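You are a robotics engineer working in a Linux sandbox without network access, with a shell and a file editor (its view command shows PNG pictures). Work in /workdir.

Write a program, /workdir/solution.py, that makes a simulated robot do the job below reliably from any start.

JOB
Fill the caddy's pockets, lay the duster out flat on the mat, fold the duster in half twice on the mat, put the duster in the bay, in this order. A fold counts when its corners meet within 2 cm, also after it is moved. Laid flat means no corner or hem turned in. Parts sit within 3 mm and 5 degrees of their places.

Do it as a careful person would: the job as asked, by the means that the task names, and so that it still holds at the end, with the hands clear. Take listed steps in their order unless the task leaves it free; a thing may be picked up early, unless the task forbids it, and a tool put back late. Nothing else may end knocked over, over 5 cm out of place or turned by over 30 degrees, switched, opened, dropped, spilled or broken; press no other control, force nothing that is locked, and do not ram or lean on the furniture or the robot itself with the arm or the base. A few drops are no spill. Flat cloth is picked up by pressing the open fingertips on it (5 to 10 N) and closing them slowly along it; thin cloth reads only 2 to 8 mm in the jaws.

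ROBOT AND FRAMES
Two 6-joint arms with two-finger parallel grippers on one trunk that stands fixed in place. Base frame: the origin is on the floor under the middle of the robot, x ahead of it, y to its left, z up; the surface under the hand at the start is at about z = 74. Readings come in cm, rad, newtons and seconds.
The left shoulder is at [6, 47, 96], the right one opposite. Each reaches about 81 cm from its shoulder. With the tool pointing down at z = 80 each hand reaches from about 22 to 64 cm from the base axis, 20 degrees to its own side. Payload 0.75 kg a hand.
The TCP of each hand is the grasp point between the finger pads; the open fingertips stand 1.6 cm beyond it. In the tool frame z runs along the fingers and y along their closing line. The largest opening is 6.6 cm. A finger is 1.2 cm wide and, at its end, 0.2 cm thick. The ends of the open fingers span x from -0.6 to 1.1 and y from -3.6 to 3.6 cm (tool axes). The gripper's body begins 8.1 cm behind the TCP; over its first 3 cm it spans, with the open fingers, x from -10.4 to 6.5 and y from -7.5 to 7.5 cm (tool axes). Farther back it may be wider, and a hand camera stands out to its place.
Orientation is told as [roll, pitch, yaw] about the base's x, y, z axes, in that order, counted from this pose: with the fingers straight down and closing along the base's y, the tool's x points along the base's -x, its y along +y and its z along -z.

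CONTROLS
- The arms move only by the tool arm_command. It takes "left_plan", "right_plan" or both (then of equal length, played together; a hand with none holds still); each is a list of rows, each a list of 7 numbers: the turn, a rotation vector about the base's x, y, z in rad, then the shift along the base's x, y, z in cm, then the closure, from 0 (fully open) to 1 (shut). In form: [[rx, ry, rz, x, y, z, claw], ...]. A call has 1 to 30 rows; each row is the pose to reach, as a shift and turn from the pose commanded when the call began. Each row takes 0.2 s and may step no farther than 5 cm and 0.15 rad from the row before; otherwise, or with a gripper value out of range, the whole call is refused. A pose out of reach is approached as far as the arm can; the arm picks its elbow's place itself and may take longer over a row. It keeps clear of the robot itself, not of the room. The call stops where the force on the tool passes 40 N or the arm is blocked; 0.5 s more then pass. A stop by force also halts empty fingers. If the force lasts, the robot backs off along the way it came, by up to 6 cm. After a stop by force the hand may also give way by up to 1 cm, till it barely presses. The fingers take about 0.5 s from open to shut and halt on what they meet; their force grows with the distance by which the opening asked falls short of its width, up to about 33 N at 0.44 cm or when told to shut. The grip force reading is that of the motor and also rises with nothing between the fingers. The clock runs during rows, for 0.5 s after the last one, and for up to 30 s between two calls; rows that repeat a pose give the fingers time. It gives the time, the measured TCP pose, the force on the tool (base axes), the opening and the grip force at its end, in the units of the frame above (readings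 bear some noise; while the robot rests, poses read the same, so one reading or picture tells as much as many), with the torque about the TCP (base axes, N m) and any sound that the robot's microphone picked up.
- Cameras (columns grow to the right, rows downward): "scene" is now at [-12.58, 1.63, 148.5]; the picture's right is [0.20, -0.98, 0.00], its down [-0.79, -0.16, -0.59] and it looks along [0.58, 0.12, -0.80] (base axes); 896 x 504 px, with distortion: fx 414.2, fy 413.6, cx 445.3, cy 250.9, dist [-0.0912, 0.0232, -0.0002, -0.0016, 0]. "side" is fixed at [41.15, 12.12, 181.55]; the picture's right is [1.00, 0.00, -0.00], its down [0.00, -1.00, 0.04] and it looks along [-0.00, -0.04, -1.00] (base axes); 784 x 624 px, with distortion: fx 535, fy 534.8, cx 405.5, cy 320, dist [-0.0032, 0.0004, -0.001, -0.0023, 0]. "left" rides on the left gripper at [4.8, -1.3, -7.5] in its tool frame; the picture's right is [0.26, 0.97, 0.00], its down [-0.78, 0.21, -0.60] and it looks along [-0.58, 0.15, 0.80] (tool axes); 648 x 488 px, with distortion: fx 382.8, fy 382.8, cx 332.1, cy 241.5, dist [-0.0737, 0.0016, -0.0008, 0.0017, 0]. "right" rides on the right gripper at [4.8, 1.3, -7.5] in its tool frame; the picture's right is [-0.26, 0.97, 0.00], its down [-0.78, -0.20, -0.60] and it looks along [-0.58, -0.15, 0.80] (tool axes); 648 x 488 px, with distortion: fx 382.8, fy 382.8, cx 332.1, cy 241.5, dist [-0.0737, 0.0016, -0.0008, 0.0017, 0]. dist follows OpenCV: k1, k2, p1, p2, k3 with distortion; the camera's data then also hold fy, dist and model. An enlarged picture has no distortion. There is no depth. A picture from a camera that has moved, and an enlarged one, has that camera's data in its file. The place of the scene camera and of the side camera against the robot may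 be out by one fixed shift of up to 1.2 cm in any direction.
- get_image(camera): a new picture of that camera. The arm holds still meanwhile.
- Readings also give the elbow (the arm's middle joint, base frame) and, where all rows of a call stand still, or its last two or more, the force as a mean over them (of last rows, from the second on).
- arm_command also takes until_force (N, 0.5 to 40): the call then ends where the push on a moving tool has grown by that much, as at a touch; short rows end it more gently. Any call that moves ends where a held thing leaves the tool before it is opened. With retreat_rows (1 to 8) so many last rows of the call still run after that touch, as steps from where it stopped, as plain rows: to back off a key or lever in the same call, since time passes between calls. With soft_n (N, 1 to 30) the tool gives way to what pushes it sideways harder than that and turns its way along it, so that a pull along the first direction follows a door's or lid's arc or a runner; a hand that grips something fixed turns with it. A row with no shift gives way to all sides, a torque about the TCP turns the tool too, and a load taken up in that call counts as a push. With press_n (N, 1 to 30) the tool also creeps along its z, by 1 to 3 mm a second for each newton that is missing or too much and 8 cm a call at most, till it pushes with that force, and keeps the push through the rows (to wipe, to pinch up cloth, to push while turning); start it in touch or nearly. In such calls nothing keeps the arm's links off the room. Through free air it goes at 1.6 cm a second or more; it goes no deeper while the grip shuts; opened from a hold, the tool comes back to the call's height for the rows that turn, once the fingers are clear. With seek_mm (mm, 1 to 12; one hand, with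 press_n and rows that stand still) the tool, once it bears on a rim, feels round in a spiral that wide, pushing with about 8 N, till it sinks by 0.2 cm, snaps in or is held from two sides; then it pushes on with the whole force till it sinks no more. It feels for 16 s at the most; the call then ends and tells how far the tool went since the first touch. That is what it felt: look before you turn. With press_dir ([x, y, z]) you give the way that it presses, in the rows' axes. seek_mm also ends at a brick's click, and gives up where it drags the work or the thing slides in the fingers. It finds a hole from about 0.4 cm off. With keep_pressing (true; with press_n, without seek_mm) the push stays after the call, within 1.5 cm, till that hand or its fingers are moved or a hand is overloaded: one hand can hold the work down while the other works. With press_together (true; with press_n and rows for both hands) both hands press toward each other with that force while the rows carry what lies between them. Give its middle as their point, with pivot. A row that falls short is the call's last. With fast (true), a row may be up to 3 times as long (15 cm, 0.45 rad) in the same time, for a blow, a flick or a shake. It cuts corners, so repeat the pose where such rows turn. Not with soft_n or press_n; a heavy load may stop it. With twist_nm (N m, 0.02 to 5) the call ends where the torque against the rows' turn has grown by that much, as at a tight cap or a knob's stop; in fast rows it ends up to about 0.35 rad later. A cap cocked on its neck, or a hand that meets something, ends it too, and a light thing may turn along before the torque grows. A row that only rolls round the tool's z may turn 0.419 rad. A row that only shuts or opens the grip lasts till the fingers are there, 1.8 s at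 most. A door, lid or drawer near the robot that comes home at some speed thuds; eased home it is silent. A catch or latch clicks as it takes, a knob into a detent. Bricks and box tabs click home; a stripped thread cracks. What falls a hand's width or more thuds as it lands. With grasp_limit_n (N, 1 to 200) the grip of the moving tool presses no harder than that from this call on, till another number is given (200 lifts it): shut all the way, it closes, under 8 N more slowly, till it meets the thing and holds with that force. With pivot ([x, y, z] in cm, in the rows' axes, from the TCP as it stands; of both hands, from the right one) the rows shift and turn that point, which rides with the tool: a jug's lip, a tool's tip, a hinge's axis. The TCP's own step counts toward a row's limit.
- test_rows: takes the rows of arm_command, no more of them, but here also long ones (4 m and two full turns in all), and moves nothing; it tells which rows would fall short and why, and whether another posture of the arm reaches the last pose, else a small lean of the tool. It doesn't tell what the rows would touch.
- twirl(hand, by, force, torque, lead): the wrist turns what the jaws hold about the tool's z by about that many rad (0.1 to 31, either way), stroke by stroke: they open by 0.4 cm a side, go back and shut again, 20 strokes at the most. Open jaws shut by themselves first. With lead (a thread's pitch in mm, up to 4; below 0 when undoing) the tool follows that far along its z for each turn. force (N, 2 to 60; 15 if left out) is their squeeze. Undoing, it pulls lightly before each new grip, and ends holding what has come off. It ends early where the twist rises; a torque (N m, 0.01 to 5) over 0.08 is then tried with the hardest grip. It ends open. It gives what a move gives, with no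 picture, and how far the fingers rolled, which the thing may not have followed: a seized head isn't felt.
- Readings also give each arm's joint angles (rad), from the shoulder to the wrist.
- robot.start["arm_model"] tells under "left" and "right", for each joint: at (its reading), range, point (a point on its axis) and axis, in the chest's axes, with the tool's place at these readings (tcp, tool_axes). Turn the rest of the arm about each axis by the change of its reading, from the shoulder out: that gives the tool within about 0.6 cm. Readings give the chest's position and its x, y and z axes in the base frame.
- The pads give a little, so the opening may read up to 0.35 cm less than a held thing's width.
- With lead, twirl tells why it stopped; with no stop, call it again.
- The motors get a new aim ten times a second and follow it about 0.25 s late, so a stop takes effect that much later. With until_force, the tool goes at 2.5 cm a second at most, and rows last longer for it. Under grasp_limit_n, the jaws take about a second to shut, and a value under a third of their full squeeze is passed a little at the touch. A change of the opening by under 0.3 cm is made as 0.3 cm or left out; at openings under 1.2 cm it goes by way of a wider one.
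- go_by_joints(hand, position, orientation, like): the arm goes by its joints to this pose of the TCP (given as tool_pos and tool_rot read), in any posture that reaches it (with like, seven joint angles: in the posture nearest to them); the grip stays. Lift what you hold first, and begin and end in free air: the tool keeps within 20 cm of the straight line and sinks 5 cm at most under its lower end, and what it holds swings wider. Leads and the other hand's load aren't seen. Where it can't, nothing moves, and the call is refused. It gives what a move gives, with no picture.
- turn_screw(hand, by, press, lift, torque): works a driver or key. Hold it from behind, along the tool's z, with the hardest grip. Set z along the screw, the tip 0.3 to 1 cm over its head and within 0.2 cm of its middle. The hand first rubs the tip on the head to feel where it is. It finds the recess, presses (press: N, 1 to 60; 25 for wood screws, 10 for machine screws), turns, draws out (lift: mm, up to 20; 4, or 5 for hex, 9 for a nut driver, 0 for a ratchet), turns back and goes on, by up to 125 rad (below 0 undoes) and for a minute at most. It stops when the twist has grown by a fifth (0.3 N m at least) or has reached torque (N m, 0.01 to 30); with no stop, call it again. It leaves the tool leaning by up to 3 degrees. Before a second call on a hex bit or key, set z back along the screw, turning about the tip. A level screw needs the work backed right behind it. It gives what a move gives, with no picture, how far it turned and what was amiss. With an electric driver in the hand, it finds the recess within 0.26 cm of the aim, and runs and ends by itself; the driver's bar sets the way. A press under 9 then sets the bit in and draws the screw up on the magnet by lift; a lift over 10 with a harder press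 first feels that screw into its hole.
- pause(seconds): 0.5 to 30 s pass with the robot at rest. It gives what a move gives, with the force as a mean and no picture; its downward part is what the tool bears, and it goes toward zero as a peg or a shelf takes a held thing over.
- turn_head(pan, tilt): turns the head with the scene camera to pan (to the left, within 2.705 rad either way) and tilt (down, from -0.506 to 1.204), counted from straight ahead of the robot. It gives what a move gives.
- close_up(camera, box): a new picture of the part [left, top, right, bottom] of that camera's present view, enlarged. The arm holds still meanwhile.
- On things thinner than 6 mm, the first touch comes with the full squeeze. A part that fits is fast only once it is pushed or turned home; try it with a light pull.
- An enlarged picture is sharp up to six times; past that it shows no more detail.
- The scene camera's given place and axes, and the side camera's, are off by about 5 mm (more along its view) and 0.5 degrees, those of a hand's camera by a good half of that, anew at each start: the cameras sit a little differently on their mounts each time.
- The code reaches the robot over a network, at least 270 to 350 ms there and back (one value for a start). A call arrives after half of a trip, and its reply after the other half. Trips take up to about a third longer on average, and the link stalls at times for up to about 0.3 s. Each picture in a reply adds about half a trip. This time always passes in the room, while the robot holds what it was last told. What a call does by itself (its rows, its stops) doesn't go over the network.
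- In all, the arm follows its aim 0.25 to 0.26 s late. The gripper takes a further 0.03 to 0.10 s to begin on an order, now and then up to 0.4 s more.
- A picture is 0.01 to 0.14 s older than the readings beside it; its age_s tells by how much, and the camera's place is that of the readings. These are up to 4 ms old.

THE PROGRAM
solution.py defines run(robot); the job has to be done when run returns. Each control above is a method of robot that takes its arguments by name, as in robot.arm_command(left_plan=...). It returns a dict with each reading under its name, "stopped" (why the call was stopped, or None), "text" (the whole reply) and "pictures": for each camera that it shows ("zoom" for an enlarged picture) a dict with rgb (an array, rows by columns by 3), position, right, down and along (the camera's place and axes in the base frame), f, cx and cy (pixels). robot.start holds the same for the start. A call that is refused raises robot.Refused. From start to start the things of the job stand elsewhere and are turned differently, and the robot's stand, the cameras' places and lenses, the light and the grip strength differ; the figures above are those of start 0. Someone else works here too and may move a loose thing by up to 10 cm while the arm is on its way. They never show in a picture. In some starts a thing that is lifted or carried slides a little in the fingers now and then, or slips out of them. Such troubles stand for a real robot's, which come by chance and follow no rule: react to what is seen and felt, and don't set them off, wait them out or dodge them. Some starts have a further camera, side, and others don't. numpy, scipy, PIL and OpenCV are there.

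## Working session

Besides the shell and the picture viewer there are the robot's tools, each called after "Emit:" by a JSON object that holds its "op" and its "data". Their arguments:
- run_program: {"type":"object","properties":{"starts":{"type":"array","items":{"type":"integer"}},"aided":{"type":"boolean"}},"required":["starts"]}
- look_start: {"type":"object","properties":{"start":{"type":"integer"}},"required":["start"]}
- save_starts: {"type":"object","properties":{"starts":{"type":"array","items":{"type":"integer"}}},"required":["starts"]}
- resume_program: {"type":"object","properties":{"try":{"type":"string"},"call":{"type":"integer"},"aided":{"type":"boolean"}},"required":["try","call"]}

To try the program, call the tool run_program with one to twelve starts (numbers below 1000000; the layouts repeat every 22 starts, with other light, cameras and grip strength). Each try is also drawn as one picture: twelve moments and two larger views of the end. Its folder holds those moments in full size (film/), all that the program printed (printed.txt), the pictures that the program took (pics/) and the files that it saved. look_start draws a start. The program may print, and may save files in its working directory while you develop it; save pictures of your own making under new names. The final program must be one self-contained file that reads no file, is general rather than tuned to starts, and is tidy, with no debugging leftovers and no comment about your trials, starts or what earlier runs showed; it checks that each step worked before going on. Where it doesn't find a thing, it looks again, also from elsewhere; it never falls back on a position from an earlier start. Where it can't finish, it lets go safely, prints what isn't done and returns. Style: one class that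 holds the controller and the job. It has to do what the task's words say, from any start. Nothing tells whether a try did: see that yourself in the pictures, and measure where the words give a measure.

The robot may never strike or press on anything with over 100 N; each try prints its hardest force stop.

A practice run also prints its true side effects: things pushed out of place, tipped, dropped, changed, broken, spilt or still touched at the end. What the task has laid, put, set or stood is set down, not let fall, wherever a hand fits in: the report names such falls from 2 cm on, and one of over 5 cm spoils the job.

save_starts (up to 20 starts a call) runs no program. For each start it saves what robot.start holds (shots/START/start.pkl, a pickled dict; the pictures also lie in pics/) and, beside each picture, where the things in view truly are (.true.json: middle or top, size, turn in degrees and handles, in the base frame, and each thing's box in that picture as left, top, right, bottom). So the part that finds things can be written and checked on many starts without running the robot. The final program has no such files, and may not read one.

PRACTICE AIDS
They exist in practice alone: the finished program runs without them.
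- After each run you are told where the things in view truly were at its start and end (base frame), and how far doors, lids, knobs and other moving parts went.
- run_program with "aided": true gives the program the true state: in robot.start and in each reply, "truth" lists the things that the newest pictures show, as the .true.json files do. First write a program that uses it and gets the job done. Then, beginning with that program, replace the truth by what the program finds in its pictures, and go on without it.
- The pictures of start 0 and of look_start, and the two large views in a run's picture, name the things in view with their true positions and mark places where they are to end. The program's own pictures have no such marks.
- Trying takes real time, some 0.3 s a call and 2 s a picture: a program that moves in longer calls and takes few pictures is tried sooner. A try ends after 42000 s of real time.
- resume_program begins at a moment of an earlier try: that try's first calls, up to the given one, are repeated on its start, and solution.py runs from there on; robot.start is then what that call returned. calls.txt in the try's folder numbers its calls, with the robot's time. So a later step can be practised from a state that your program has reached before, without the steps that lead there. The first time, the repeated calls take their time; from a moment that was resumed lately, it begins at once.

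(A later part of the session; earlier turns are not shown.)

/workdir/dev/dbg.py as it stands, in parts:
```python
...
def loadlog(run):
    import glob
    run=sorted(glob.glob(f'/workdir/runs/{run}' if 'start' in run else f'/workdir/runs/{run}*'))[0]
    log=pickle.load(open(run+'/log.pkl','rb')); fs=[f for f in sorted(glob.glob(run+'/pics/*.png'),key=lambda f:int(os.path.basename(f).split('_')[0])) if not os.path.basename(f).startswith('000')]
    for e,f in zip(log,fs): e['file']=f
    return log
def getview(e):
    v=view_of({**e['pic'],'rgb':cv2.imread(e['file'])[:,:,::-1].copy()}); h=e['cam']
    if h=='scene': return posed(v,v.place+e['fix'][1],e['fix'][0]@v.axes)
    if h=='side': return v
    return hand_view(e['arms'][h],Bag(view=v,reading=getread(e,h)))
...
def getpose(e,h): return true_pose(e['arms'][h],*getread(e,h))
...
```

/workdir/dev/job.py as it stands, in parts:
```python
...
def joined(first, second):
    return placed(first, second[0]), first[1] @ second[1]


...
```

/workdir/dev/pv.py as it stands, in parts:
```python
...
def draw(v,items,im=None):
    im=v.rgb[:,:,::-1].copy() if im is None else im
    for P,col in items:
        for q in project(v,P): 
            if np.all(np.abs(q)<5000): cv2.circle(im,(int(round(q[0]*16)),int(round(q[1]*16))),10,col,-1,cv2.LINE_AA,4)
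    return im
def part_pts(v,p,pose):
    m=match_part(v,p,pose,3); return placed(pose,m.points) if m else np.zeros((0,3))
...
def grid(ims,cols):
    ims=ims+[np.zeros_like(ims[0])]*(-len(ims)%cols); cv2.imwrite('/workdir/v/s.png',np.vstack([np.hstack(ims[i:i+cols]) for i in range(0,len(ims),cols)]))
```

```bash
cd /workdir; for r in runs/026*; do echo $r; grep -E 'SURVEY|!!|MOVE|STOP|SHORT|put|picked|DONE|Error|line ' $r/log.txt | cut -c1-150 | grep -vE 'put True' | head -32; done
```

```text
runs/026_start0
[3|p1|t4|r15] SURVEY uuuuuuu [ 49.44 -28.34]
[3|p1|t4|r16] MOVE screw pot right seat cost 0.9 lean 0 w 4.3 [49.14 -8.79] [ 36.5  -35.58]
[4|p1|t11|r30]    SHORT right hand out of reach, approached as far as the arm can: row 17 (row 17: the arm is stretched; short by 0.3 cm and 0.017 rad
[4|p1|t11|r30]   picked None 6.59 true [49.22 -8.76] foot 0.0 yaw -175.0 tilt 0
[7|p2|t16|r51] SURVEY uuuuuuu [ 49.44 -28.34]
[7|p2|t16|r52] MOVE screw pot right seat cost 0.9 lean 0 w 4.3 [49.14 -8.78] [ 36.5  -35.58]
[8|p2|t22|r65]    SHORT right hand out of reach, approached as far as the arm can: row 16 (row 16: the arm is stretched; short by 1.3 cm and 0.017 rad
[8|p2|t22|r65]   picked None 6.59 true [49.22 -8.76] foot 0.0 yaw -175.0 tilt 0
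[11|p3|t28|r85] SURVEY uuuuuuu [ 49.44 -28.35]
[11|p3|t28|r85] MOVE screw pot right seat cost 0.9 lean 0 w 4.3 [49.14 -8.78] [ 36.5  -35.58]
[19|p5|t43|r130]   picked [ 0.03 -0.    0.02] 4.18 true [49.31 -8.86] foot 0.0 yaw -175.0 tilt 0
[37|p8|t70|r220] SURVEY Suuuuuu [ 49.44 -28.35]
[37|p8|t70|r220] MOVE lock relay right seat cost 0.8 lean 0 w 2.3 [33.8  -2.55] [ 36.62 -26.08]
[43|p10|t83|r252]   picked [-0.03 -0.   -0.02] 2.18 true [33.8  -2.54] foot 0.0 yaw -49.0 tilt 0
[60|p13|t109|r335] SURVEY SuSuuuu [ 49.65 -28.26]
[60|p13|t109|r336] MOVE fuse case right seat cost 1.8 lean -15 w 3.2 [50.37 -2.74] [ 36.95 -20.61]
[61|p13|t117|r351]    SHORT right hand out of reach, approached as far as the arm can: row 26 (row 26: the arm is stretched; short by 0.5 cm and 0.017
[61|p13|t117|r351]   picked None 5.47 true [50.5  -2.77] foot 0.0 yaw -173.0 tilt 0
[64|p14|t124|r370] SURVEY SuSuuuu [ 49.65 -28.26]
[64|p14|t124|r370] MOVE fuse case right seat cost 1.8 lean -15 w 3.2 [50.37 -2.74] [ 36.95 -20.61]
[72|p16|t141|r410]   picked [-0.    0.   -0.04] 3.07 true [50.6  -2.78] foot 0.0 yaw -173.0 tilt 0
[90|p19|t176|r509] SURVEY SuSSuuu [ 49.66 -28.26]
[90|p19|t176|r511] MOVE line tester right aside cost 0.8 lean -15 w 4.2 [56.81 -7.93] [36.9   1.12]
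[97|p21|t192|r553]   picked [-0.07 -0.   -0.02] 4.11 true [56.93 -7.97] foot 0.0 yaw 114.0 tilt 0
[112|p24|t216|r626] SURVEY SuSSuuu [ 49.66 -28.26]
[112|p24|t216|r626] MOVE push switch right aside cost 2.1 lean 45 w 2.5 [62.81 -2.74] [ 48.9  -10.88]
[114|p25|t223|r643]   picked None 4.67 true [62.8  -2.75] foot 0.0 yaw -48.0 tilt 0
[117|p26|t229|r657] SURVEY SuSSuuu [ 49.66 -28.26]
[117|p26|t229|r658] MOVE push switch right aside cost 2.0 lean 45 w 2.5 [62.82 -2.75] [ 48.9  -10.88]
[126|p28|t246|r700]   picked [-0.53  0.   -0.27] 2.24 true [62.9  -3.05] foot 0.0 yaw -48.0 tilt 1
[159|p33|t292|r860] SURVEY SuSSuuu [ 49.66 -28.26]
[159|p33|t292|r861] MOVE push switch right seat cost 0.7 lean 0 w 2.5 [ 48.69 -10.99] [ 36.77 -30.41]
runs/026_start10
[3|p1|t5|r17] SURVEY uuuuuuu [ 42.85 -57.74]
[3|p1|t5|r18] MOVE screw pot right seat cost 0.6 lean 0 w 4.3 [ 38.24 -42.52] [ 30.02 -65.18]
[7|p3|t16|r47]   picked None 6.6 true [ 37.35 -37.29] foot 0.0 yaw -98.0 tilt 0
[10|p4|t22|r66] SURVEY uuuuuuu [ 42.84 -57.75]
[10|p4|t22|r66] MOVE screw pot right seat cost 1.4 lean 0 w 4.3 [ 37.35 -37.33] [ 30.01 -65.18]
[12|p5|t27|r81]   picked None 6.49 true [ 37.35 -37.29] foot 0.0 yaw -98.0 tilt 0
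[15|p6|t32|r94] SURVEY uuuuuuu [ 42.84 -57.76]
[15|p6|t32|r94] MOVE screw pot right seat cost 1.2 lean 0 w 4.3 [ 37.35 -37.32] [ 30.   -65.18]
[17|p7|t39|r113]   picked None 6.6 true [ 37.35 -37.29] foot 0.0 yaw -98.0 tilt 0
[20|p8|t46|r132] SURVEY uuuuuuu [ 42.84 -57.77]
[20|p8|t46|r133] MOVE screw pot right seat cost 1.4 lean 0 w 4.3 [ 37.36 -37.33] [ 29.99 -65.18]
[22|p9|t54|r151]   picked None 6.49 true [ 37.35 -37.29] foot 0.0 yaw -98.0 tilt 0
[25|p10|t61|r167] SURVEY uuuuuuu [ 42.84 -57.78]
[25|p10|t61|r167] MOVE screw pot right seat cost 1.3 lean 0 w 4.3 [ 37.34 -37.34] [ 29.99 -65.18]
[27|p11|t67|r180]   picked None 6.49 true [ 37.35 -37.29] foot 0.0 yaw -98.0 tilt 0
[30|p12|t72|r194] SURVEY uuuuuuu [ 42.84 -57.79]
[30|p12|t72|r194] MOVE screw pot right seat cost 1.4 lean 0 w 4.3 [ 37.34 -37.33] [ 29.99 -65.18]
[32|p13|t80|r210]   picked None 6.49 true [ 37.35 -37.29] foot 0.0 yaw -98.0 tilt 0
[35|p14|t87|r226] SURVEY uuuuuuu [ 42.84 -57.8 ]
[35|p14|t87|r227] MOVE screw pot right seat cost 1.2 lean 0 w 4.3 [ 37.36 -37.33] [ 29.99 -65.18]
[37|p15|t94|r245]   picked None 6.49 true [ 37.35 -37.29] foot 0.0 yaw -98.0 tilt 0
[40|p16|t102|r261] SURVEY uuuuuuu [ 42.85 -57.8 ]
[40|p16|t102|r262] MOVE screw pot right seat cost 1.3 lean 0 w 4.3 [ 37.35 -37.33] [ 29.99 -65.19]
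[49|p18|t119|r302]   picked [-0.01 -0.   -0.05] 4.18 true [ 37.35 -37.29] foot 0.0 yaw -98.0 tilt 0
[61|p21|t138|r357] SURVEY Suuuuuu [ 42.85 -57.81]
[61|p21|t138|r357] MOVE push switch right seat cost 0.7 lean 0 w 2.5 [ 54.47 -42.74] [ 30.   -60.19]
[70|p23|t153|r391]   picked [-0.01 -0.   -0.21] 2.26 true [ 54.55 -42.9 ] foot 0.1 yaw -163.0 tilt 0
[86|p26|t184|r489] SURVEY SFuuuuu [ 43.04 -57.82]
[86|p26|t184|r489]    !! push switch [ 31.15 -63.61  75.25] true [ 29.94 -59.49] foot 0.9 yaw 126.0 tilt 65
[86|p26|t184|r490] MOVE lock relay right seat cost 1.1 lean 0 w 2.3 [ 44.69 -41.16] [ 30.2 -55.7]
[92|p28|t198|r518]   picked [ 0.07 -0.    0.03] 2.19 true [ 44.55 -41.39] foot 0.0 yaw -54.0 tilt 0
[110|p31|t228|r609] SURVEY SFSuuuu [ 43.06 -57.82]
runs/026_start16
[4|p2|t5|r23] SURVEY uFu-uuu [ 40.19 -52.2 ]
[4|p2|t5|r23]    !! push switch [ 48.05 -26.95  75.25] true [ 48.95 -27.43] foot 0.0 yaw 69.0 tilt 0
[4|p2|t5|r23]    !! fuse case 0 true [ 23.07 -28.93] foot 0.0 yaw 62.0 tilt 0
[4|p2|t5|r23] MOVE screw pot right seat cost 0.7 lean 0 w 4.3 [ 42.52 -26.6 ] [ 27.51 -59.89]
[13|p4|t24|r68]   picked [ 0.03 -0.   -0.3 ] 4.07 true [ 42.33 -26.66] foot 0.0 yaw -112.0 tilt 1
[30|p8|t50|r165] SURVEY SFu-uuu [ 40.19 -52.23]
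[30|p8|t50|r165]    !! push switch [ 48.06 -26.96  75.25] true [ 48.95 -27.43] foot 0.0 yaw 69.0 tilt 0
[30|p8|t50|r165]    !! fuse case 0 true [ 23.07 -28.93] foot 0.0 yaw 62.0 tilt 0
[30|p8|t50|r166] MOVE lock relay right seat cost 0.9 lean 0 w 2.9 [ 43.19 -35.71] [ 27.29 -50.41]
[39|p10|t67|r204]   picked [-0.01 -0.   -0.15] 2.77 true [ 43.3  -35.64] foot 0.0 yaw -58.0 tilt 0
[57|p14|t90|r281] SURVEY SFS-uuu [ 40.19 -52.24]
[57|p14|t90|r281]    !! push switch [ 48.06 -26.96  75.25] true [ 48.95 -27.43] foot 0.0 yaw 69.0 tilt 0
[57|p14|t90|r281]    !! fuse case 0 true [ 23.07 -28.93] foot 0.0 yaw 62.0 tilt 0
[57|p14|t90|r282] MOVE push switch right aside cost 0.5 lean -83 w 2.5 [ 48.06 -26.96] [ 33.27 -13.4 ]
[59|p15|t101|r303]   picked None 4.87 true [ 48.95 -27.43] foot 0.0 yaw 69.0 tilt 0
[63|p17|t108|r325] SURVEY SFS-uuu [ 40.19 -52.26]
[63|p17|t108|r325]    !! push switch [ 48.06 -26.97  75.25] true [ 48.95 -27.43] foot 0.0 yaw 69.0 tilt 0
[63|p17|t108|r325]    !! fuse case 0 true [ 23.07 -28.93] foot 0.0 yaw 62.0 tilt 0
[63|p17|t108|r326] MOVE push switch right aside cost 0.5 lean -83 w 2.5 [ 48.06 -26.97] [ 33.27 -13.4 ]
[65|p18|t118|r346]   picked None 4.68 true [ 48.95 -27.43] foot 0.0 yaw 69.0 tilt 0
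[69|p20|t126|r367] SURVEY SFS-uuu [ 40.2  -52.26]
[69|p20|t126|r367]    !! push switch [ 48.07 -26.96  75.25] true [ 48.95 -27.43] foot 0.0 yaw 69.0 tilt 0
[69|p20|t126|r367]    !! fuse case 0 true [ 23.07 -28.93] foot 0.0 yaw 62.0 tilt 0
[69|p20|t126|r369] MOVE push switch right aside cost 0.5 lean -83 w 2.5 [ 48.07 -26.96] [ 33.27 -13.4 ]
[71|p21|t136|r387]   picked None 4.7 true [ 48.95 -27.43] foot 0.0 yaw 69.0 tilt 0
[75|p23|t144|r409] SURVEY SFS-uuu [ 40.2  -52.27]
[75|p23|t144|r409]    !! push switch [ 48.06 -26.96  75.25] true [ 48.95 -27.43] foot 0.0 yaw 69.0 tilt 0
[75|p23|t144|r409]    !! fuse case 0 true [ 23.07 -28.93] foot 0.0 yaw 62.0 tilt 0
[75|p23|t144|r410] MOVE push switch right aside cost 0.5 lean -83 w 2.5 [ 48.06 -26.96] [ 33.27 -13.4 ]
[77|p24|t154|r431]   picked None 4.81 true [ 48.95 -27.43] foot 0.0 yaw 69.0 tilt 0
[81|p26|t162|r452] SURVEY SFS-uuu [ 40.2  -52.27]
[81|p26|t162|r452]    !! push switch [ 48.06 -26.96  75.25] true [ 48.95 -27.43] foot 0.0 yaw 69.0 tilt 0
runs/026_start3
[3|p1|t4|r15] SURVEY uuuuuuu [ 49.87 -31.76]
[3|p1|t4|r16] MOVE screw pot right seat cost 0.6 lean 0 w 4.3 [ 46.46 -16.49] [ 37.1  -39.29]
[12|p3|t23|r68]   picked [-0.05 -0.   -0.22] 4.03 true [ 46.34 -16.51] foot 0.0 yaw 21.0 tilt 0
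[29|p6|t49|r162] SURVEY Suuuuuu [ 49.86 -31.76]
[29|p6|t49|r162] MOVE push switch right seat cost 3.3 lean -30 w 2.5 [ 66.33 -13.01] [ 37.04 -34.29]
[32|p7|t60|r188]   picked None 4.74 true [ 66.31 -13.05] foot 0.0 yaw -63.0 tilt 0
[35|p8|t68|r210] SURVEY Suuuuuu [ 49.86 -31.77]
[35|p8|t68|r210] MOVE push switch right seat cost 2.9 lean -22 w 2.5 [ 66.34 -13.01] [ 37.03 -34.29]
[36|p8|t77|r226]    SHORT right hand out of reach, approached as far as the arm can: row 28 (row 28: the arm is stretched; short by 0.6 cm and 0.035 r
[36|p8|t77|r226]   picked None 4.67 true [ 66.31 -13.05] foot 0.0 yaw -63.0 tilt 0
[39|p9|t86|r250] SURVEY Suuuuuu [ 49.86 -31.78]
[39|p9|t86|r250] MOVE push switch right seat cost 3.4 lean -30 w 2.5 [ 66.34 -13.01] [ 37.03 -34.29]
[45|p11|t109|r304]   picked None 4.77 true [65.45 -5.56] foot 0.0 yaw -76.0 tilt 0
[48|p12|t116|r322] SURVEY SFuuFuu [ 49.86 -31.78]
[48|p12|t116|r322]    !! push switch [ 77.81 -18.82  75.25] true [65.45 -5.56] foot 0.0 yaw -76.0 tilt 0
[48|p12|t116|r322]    !! torch [ 57.85 -14.31  75.35] true [ 61.72 -14.39] foot -0.8 yaw 86.0 tilt 93
[48|p12|t116|r322] MOVE lock relay right seat cost 0.8 lean 0 w 2.3 [41.7 -9.1] [ 36.99 -29.79]
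[54|p14|t130|r351]   picked [ 0.07 -0.    0.09] 2.18 true [41.68 -9.05] foot 0.0 yaw -101.0 tilt 0
[71|p17|t156|r429] SURVEY SFuuFuu [ 49.62 -39.4 ]
[71|p17|t156|r429]    !! push switch [ 77.81 -18.82  75.25] true [65.45 -5.56] foot 0.0 yaw -76.0 tilt 0
[71|p17|t156|r429]    !! lock relay [ 36.66 -29.81  74.4 ] true [ 36.95 -29.89] foot 0.0 yaw -88.0 tilt 0
[71|p17|t156|r429]    !! torch [ 57.84 -14.31  75.35] true [ 61.72 -14.39] foot -0.8 yaw 86.0 tilt 93
[71|p17|t156|r429]    !! line tester [ 31.34 -20.26  74.  ] true [ 32.78 -22.12] foot 0.0 yaw -38.0 tilt 90
[71|p17|t156|r429] MOVE lock relay right seat cost 0.9 lean 0 w 2.3 [ 36.66 -29.81] [ 36.8  -41.66]
[79|p19|t171|r464]   picked [-0.06 -0.   -0.13] 2.18 true [ 36.85 -29.99] foot 0.0 yaw -89.0 tilt 1
[95|p22|t198|r551] SURVEY SFuuFuu [ 51.74 -46.46]
[95|p22|t198|r551]    !! push switch [ 77.8  -18.82  75.25] true [65.45 -5.56] foot 0.0 yaw -76.0 tilt 0
[95|p22|t198|r551]    !! lock relay [ 36.22 -41.05  74.4 ] true [ 36.54 -41.19] foot 0.0 yaw 105.0 tilt 0
[95|p22|t198|r551]    !! torch [ 57.83 -14.33  75.35] true [ 61.72 -14.39] foot -0.8 yaw 86.0 tilt 93
[95|p22|t198|r551]    !! line tester [ 31.34 -20.26  74.  ] true [ 32.78 -22.12] foot 0.0 yaw -38.0 tilt 90
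[95|p22|t198|r551] MOVE lock relay right seat cost 0.9 lean 0 w 2.3 [ 36.22 -41.05] [ 40.26 -52.61]
[102|p24|t211|r585]   picked [-0.04 -0.   -0.  ] 2.21 true [ 36.74 -41.19] foot 0.0 yaw 106.0 tilt 0
runs/026_start7
[3|p1|t4|r17] SURVEY uuuuuuu [ 49.63 -38.47]
[3|p1|t4|r17] MOVE screw pot right seat cost 0.6 lean 0 w 4.3 [ 52.15 -22.65] [ 36.75 -45.81]
[9|p3|t18|r51]   picked [ 0.03 -0.   -0.11] 4.1 true [ 52.15 -22.72] foot 0.0 yaw -89.0 tilt 0
[26|p6|t41|r142] SURVEY Suuuuuu [ 49.63 -38.47]
[26|p6|t41|r142] MOVE push switch right seat cost 1.7 lean -15 w 2.5 [ 65.65 -24.16] [ 36.77 -40.81]
[27|p6|t47|r153]    SHORT right hand out of reach, approached as far as the arm can: row 18 (row 18: the arm is stretched; short by 0.8 cm and 0.035 r
[27|p6|t47|r153]   picked None 4.9 true [ 65.64 -24.11] foot 0.0 yaw -119.0 tilt 0
[30|p7|t53|r169] SURVEY Suuuuuu [ 49.63 -38.48]
[30|p7|t53|r169] MOVE push switch right seat cost 1.6 lean -15 w 2.5 [ 65.65 -24.16] [ 36.76 -40.81]
[34|p9|t62|r194]   picked None 4.8 true [ 70.69 -17.05] foot 0.0 yaw -120.0 tilt 0
[37|p10|t69|r211] SURVEY SFuuuuu [ 49.63 -38.49]
[37|p10|t69|r211]    !! push switch [ 76.63 -24.16  75.25] true [ 70.69 -17.05] foot 0.0 yaw -120.0 tilt 0
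[37|p10|t69|r212] MOVE lock relay right seat cost 0.8 lean 0 w 2.9 [ 38.78 -14.17] [ 36.79 -36.31]
[46|p12|t85|r251]   picked [-0.09  0.   -0.34] 2.79 true [ 38.81 -14.32] foot 0.0 yaw 66.0 tilt 0
[61|p15|t106|r316] SURVEY SFSuuuu [ 49.66 -38.46]
[61|p15|t106|r316]    !! push switch [ 76.63 -24.15  75.25] true [ 70.69 -17.05] foot 0.0 yaw -120.0 tilt 0
[61|p15|t106|r318] MOVE fuse case right aside cost 0.3 lean 0 w 4.6 [ 53.71 -13.78] [36.77 -9.01]
[62|p15|t112|r333]    SHORT right hand out of reach, approached as far as the arm can: row 15 (row 15: the arm is stretched; short by 0.5 cm and 0.0 r
[62|p15|t112|r333]   picked None 6.57 true [ 53.81 -13.83] foot 0.0 yaw 86.0 tilt 0
[65|p16|t117|r346] SURVEY SFSuuuu [ 49.66 -38.46]
[65|p16|t117|r346]    !! push switch [ 76.64 -24.16  75.25] true [ 70.69 -17.05] foot 0.0 yaw -120.0 tilt 0
[65|p16|t117|r348] MOVE fuse case right aside cost 0.3 lean 0 w 4.6 [ 53.72 -13.78] [36.77 -9.01]
[71|p18|t131|r380]   picked [ 0.12 -0.   -0.04] 4.49 true [ 53.81 -13.73] foot 0.0 yaw 86.0 tilt 0
[87|p21|t154|r449] SURVEY SFSuuuu [ 49.67 -38.47]
[87|p21|t154|r449]    !! push switch [ 76.64 -24.16  75.25] true [ 70.69 -17.05] foot 0.0 yaw -120.0 tilt 0
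[87|p21|t154|r450] MOVE fuse case right seat cost 0.8 lean 0 w 3.2 [36.76 -8.86] [ 36.89 -30.95]
[96|p23|t170|r488]   picked [ 0.03 -0.   -0.08] 3.09 true [36.65 -8.8 ] foot 0.1 yaw 93.0 tilt 0
[107|p26|t191|r553] SURVEY SFSSuuu [ 49.66 -38.47]
[107|p26|t191|r553]    !! push switch [ 76.63 -24.16  75.25] true [ 70.69 -17.05] foot 0.0 yaw -120.0 tilt 0
[107|p26|t191|r554] MOVE lens cleaner right aside cost 0.9 lean -22 w 3.2 [ 60.48 -11.65] [36.77 -9.01]
[115|p28|t210|r598]   picked [-0.25  0.   -0.11] 2.96 true [ 60.63 -11.78] foot 0.0 yaw -138.0 tilt 0
[130|p31|t233|r672] SURVEY SFSSuuu [ 49.66 -38.47]
runs/026_start9
[4|p2|t5|r23] SURVEY uFuuuuu [ 38.66 -52.4 ]
[4|p2|t5|r23]    !! push switch [ 62.33 -37.06  75.25] true [ 48.1  -28.53] foot 0.0 yaw -164.0 tilt 0
[4|p2|t5|r23] MOVE screw pot right seat cost 0.7 lean 0 w 4.3 [ 50.26 -36.23] [ 25.8  -59.79]
[8|p4|t14|r46]   picked None 6.59 true [ 50.17 -36.24] foot 0.0 yaw -158.0 tilt 0
[12|p6|t18|r65] SURVEY uFuuuuu [ 38.66 -52.42]
[12|p6|t18|r65]    !! push switch [ 62.34 -37.09  75.25] true [ 48.1  -28.53] foot 0.0 yaw -164.0 tilt 0
[12|p6|t18|r65] MOVE screw pot right seat cost 0.7 lean 0 w 4.3 [ 50.26 -36.22] [ 25.79 -59.79]
[16|p8|t27|r90]   picked None 6.59 true [ 50.17 -36.24] foot 0.0 yaw -158.0 tilt 0
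[19|p9|t32|r104] SURVEY uuuuuuu [ 38.7  -52.49]
[19|p9|t32|r104] MOVE screw pot right seat cost 0.7 lean 0 w 4.3 [ 50.23 -36.23] [ 25.83 -59.85]
[25|p11|t44|r137]   picked [-0.05 -0.   -0.04] 4.09 true [ 50.27 -36.34] foot 0.0 yaw -159.0 tilt 0
[43|p14|t69|r229] SURVEY Suuuuuu [ 38.44 -52.51]
[43|p14|t69|r230] MOVE push switch right seat cost 0.7 lean 0 w 2.5 [ 48.1  -28.57] [ 25.57 -54.79]
[52|p16|t85|r270]   picked [ 0.1  -0.   -0.09] 2.18 true [ 47.9  -28.73] foot 0.0 yaw -164.0 tilt 0
[69|p20|t111|r366] SURVEY SFuuuuu [ 38.34 -52.57]
[69|p20|t111|r366]    !! push switch [ 57.54 -39.15  75.25] true [ 25.11 -54.25] foot 0.5 yaw 16.0 tilt 55
[69|p20|t111|r367] MOVE lock relay right seat cost 0.9 lean 0 w 2.3 [ 41.56 -25.73] [ 25.5  -50.41]
[78|p22|t128|r405]   picked [ 0.14 -0.   -0.11] 2.18 true [ 41.71 -25.81] foot 0.0 yaw 62.0 tilt 0
[94|p25|t152|r479] SURVEY SFSuuuu [ 38.37 -52.59]
[94|p25|t152|r479]    !! push switch [ 56.99 -38.83  75.25] true [ 25.11 -54.15] foot 0.5 yaw 16.0 tilt 56
[94|p25|t152|r480] MOVE fuse case right seat cost 0.9 lean 0 w 3.2 [ 42.18 -34.21] [ 25.58 -45.09]
[101|p27|t167|r520]   picked [ 0.03 -0.   -0.14] 3.09 true [ 42.28 -34.41] foot 0.0 yaw 6.0 tilt 0
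[118|p30|t192|r603] SURVEY SFSSuuu [ 38.51 -52.62]
[118|p30|t192|r603]    !! push switch [ 56.83 -38.72  75.25] true [ 25.21 -54.15] foot 0.5 yaw 17.0 tilt 57
[118|p30|t192|r605] MOVE lens cleaner right aside cost 0.0 lean 0 w 3.2 [ 56.46 -36.78] [ 35.68 -17.  ]
[123|p32|t206|r639]   picked None 5.38 true [ 56.47 -36.76] foot 0.0 yaw 165.0 tilt 0
[126|p33|t213|r658] SURVEY SFSSuuu [ 38.51 -52.62]
[126|p33|t213|r658]    !! push switch [ 56.81 -38.71  75.25] true [ 25.21 -54.15] foot 0.5 yaw 17.0 tilt 57
[126|p33|t213|r659] MOVE lens cleaner right aside cost 0.0 lean 0 w 3.2 [ 56.45 -36.79] [ 35.68 -17.  ]
[130|p35|t225|r691]   picked None 5.59 true [ 56.47 -36.76] foot 0.0 yaw 165.0 tilt 0
[133|p36|t233|r709] SURVEY SFSSuuu [ 38.52 -52.62]
[133|p36|t233|r709]    !! push switch [ 56.82 -38.7   75.25] true [ 25.21 -54.15] foot 0.5 yaw 17.0 tilt 57
```

```bash
cd /workdir; sed -n '/MOVE push switch/,/SURVEY/p' runs/026_start10/log.txt | head -30 | cut -c1-150; sed -n '/MOVE screw pot/,/SURVEY/p' runs/026_start7/log.txt | head -24 | cut -c1-150;  sed -n '/^\[39/,/^\[71/p' runs/026_start3/log.txt | cut -c1-150 | grep -v miss
cat > dev/t2.py <<'E'
from pv import *
ims=[]
for run,ks in (('026_start10',[2,4,6,21,22,23,24]),('026_start9',[2,3,16,17]),('026_start3',[9,10,14,15])):
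    log=loadlog(run)
    for k in ks:
        e=log[k]; v=getview(e); im=v.rgb[:,:,::-1].copy()
        if e.get('held2'):
            p=[p for p in PARTS if p.name in e['tag']][0]; pose=joined(getpose(e,e['hand']),e['held2']); draw(v,[(part_pts(v,p,pose),(255,255,0))],im)
        im=cv2.resize(im,(420,316),interpolation=cv2.INTER_AREA); cv2.putText(im,f"{run[9:]} {k} {e['tag']}",(5,20),0,.5,(0,0,255),1); ims.append(im)
grid(ims,4)
E
cd dev; python3 t2.py
```

```text
[61|p21|t138|r357] MOVE push switch right seat cost 0.7 lean 0 w 2.5 [ 54.47 -42.74] [ 30.   -60.19]
[70|p23|t153|r391]   picked [-0.01 -0.   -0.21] 2.26 true [ 54.55 -42.9 ] foot 0.1 yaw -163.0 tilt 0
[72|p24|t158|r407] held 0.38 [ 0.14 -0.03 -0.4 ] [-0.78  3.46  0.01]
[72|p24|t158|r407] caddy 0.36 [ 0.   -0.11  0.02] -0.05
[73|p24|t160|r412]   miss [ 0.26 -0.28  0.63] [-0.36 -1.18 -0.25]
[74|p24|t161|r416]   miss [-0.13 -0.02 -0.2 ] [-0.15  0.13 -0.28]
[75|p24|t162|r419]   miss [-0.18  0.04 -0.21] [-0.03  0.21  0.12]
[76|p24|t164|r423]   miss [-0.25  0.15 -0.18] [0.2  0.65 0.13]
[77|p24|t165|r426]   miss [-0.02  0.11 -0.14] [0.03 0.11 0.01]
[78|p24|t166|r430]   miss [-0.05  0.15 -0.13] [0.09 0.26 0.01]
[79|p25|t166|r433] held 0.35 [ 0.43  0.01 -0.11] [-0.67  8.37  0.09]
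[79|p25|t166|r433] caddy 0.37 [-0.02 -0.14  0.02] -0.14
[80|p25|t168|r438]   miss [ 0.43 -0.32  0.16] [-0.07 -0.38  0.03]
[81|p25|t170|r441]   miss [ 0.02 -0.04  0.06] [-0.2  -0.22 -0.19]
[82|p25|t172|r449] down [ 0.33 -0.26  0.88] F [-5.6, 1.8, 18.8]
[83|p25|t174|r455] home [ 0.36 -0.27  0.14] F [-7.5, 2.7, 23.9]
[83|p25|t174|r455]   put True 1.97
[86|p26|t184|r489] SURVEY SFuuuuu [ 43.04 -57.82]
[3|p1|t4|r17] MOVE screw pot right seat cost 0.6 lean 0 w 4.3 [ 52.15 -22.65] [ 36.75 -45.81]
[9|p3|t18|r51]   picked [ 0.03 -0.   -0.11] 4.1 true [ 52.15 -22.72] foot 0.0 yaw -89.0 tilt 0
[11|p4|t21|r68] held 0.64 [-0.05 -0.03 -0.08] [-0.06  1.28  0.19]
[11|p4|t21|r68] caddy 0.30 [ 0.19 -0.07  0.01] -0.56
[12|p4|t23|r75]   miss [ 0.42 -0.04  0.48] [-0.   -1.2  -0.26]
[13|p4|t24|r80]   miss [-0.11 -0.04 -0.1 ] [-0.04  0.32 -0.23]
[14|p4|t26|r85]   miss [ 0.02  0.05 -0.12] [0.18 0.05 0.18]
[15|p5|t26|r88] held 0.67 [0.05 0.02 0.02] [-0.39 -0.24  0.01]
[15|p5|t26|r88] caddy 0.29 [ 0.19 -0.09  0.  ] -0.59
[16|p5|t27|r93]   miss [0.11 0.07 0.24] [ 0.1  -0.17  0.04]
[17|p5|t29|r97]   miss [0.14 0.05 0.07] [ 0.07 -0.34  0.04]
[18|p5|t30|r102]   miss [ 0.05  0.08 -0.05] [ 0.07 -0.14  0.11]
[19|p5|t31|r106]   miss [-0.02 -0.16 -0.06] [-0.33 -0.02  0.1 ]
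[20|p5|t32|r110]   miss [-0.12 -0.05 -0.11] [ 0.04  0.35 -0.18]
[21|p5|t34|r114]   miss [-0.22  0.04 -0.11] [ 0.01  0.51 -0.3 ]
[22|p5|t35|r122] down [ 0.04 -0.    0.  ] F [1.2, 0.8, 1.0]
[23|p5|t37|r128] home [ 0.03 -0.   -0.04] F [0.2, 0.2, 3.0]
[23|p5|t37|r128]   put True 4.1
[26|p6|t41|r142] SURVEY Suuuuuu [ 49.63 -38.47]
[39|p9|t86|r250] SURVEY Suuuuuu [ 49.86 -31.78]
[39|p9|t86|r250] MOVE push switch right seat cost 3.4 lean -30 w 2.5 [ 66.34 -13.01] [ 37.03 -34.29]
[45|p11|t109|r304]   picked None 4.77 true [65.45 -5.56] foot 0.0 yaw -76.0 tilt 0
[48|p12|t116|r322] SURVEY SFuuFuu [ 49.86 -31.78]
[48|p12|t116|r322]    !! push switch [ 77.81 -18.82  75.25] true [65.45 -5.56] foot 0.0 yaw -76.0 tilt 0
[48|p12|t116|r322]    !! torch [ 57.85 -14.31  75.35] true [ 61.72 -14.39] foot -0.8 yaw 86.0 tilt 93
[48|p12|t116|r322] MOVE lock relay right seat cost 0.8 lean 0 w 2.3 [41.7 -9.1] [ 36.99 -29.79]
[54|p14|t130|r351]   picked [ 0.07 -0.    0.09] 2.18 true [41.68 -9.05] foot 0.0 yaw -101.0 tilt 0
[56|p15|t133|r365] held 0.52 [-0.04  0.03  0.1 ] [ 0.61  1.99 -0.2 ]
[56|p15|t133|r365] caddy 0.00 [0. 0. 0.] 0.00
[63|p16|t142|r390] held 0.88 [-0.09  0.03 -0.  ] [ 0.19 -0.51  0.17]
[63|p16|t142|r390] caddy 0.00 [0. 0. 0.] 0.00
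[67|p16|t149|r409] down [0.35 0.22 0.27] F [0.7, 0.2, 1.4]
[68|p16|t150|r413] home [ 0.34  0.22 -0.07] F [0.1, 0.6, 1.8]
[68|p16|t150|r413]   put True 2.18
[71|p17|t156|r429] SURVEY SFuuFuu [ 49.62 -39.4 ]
```

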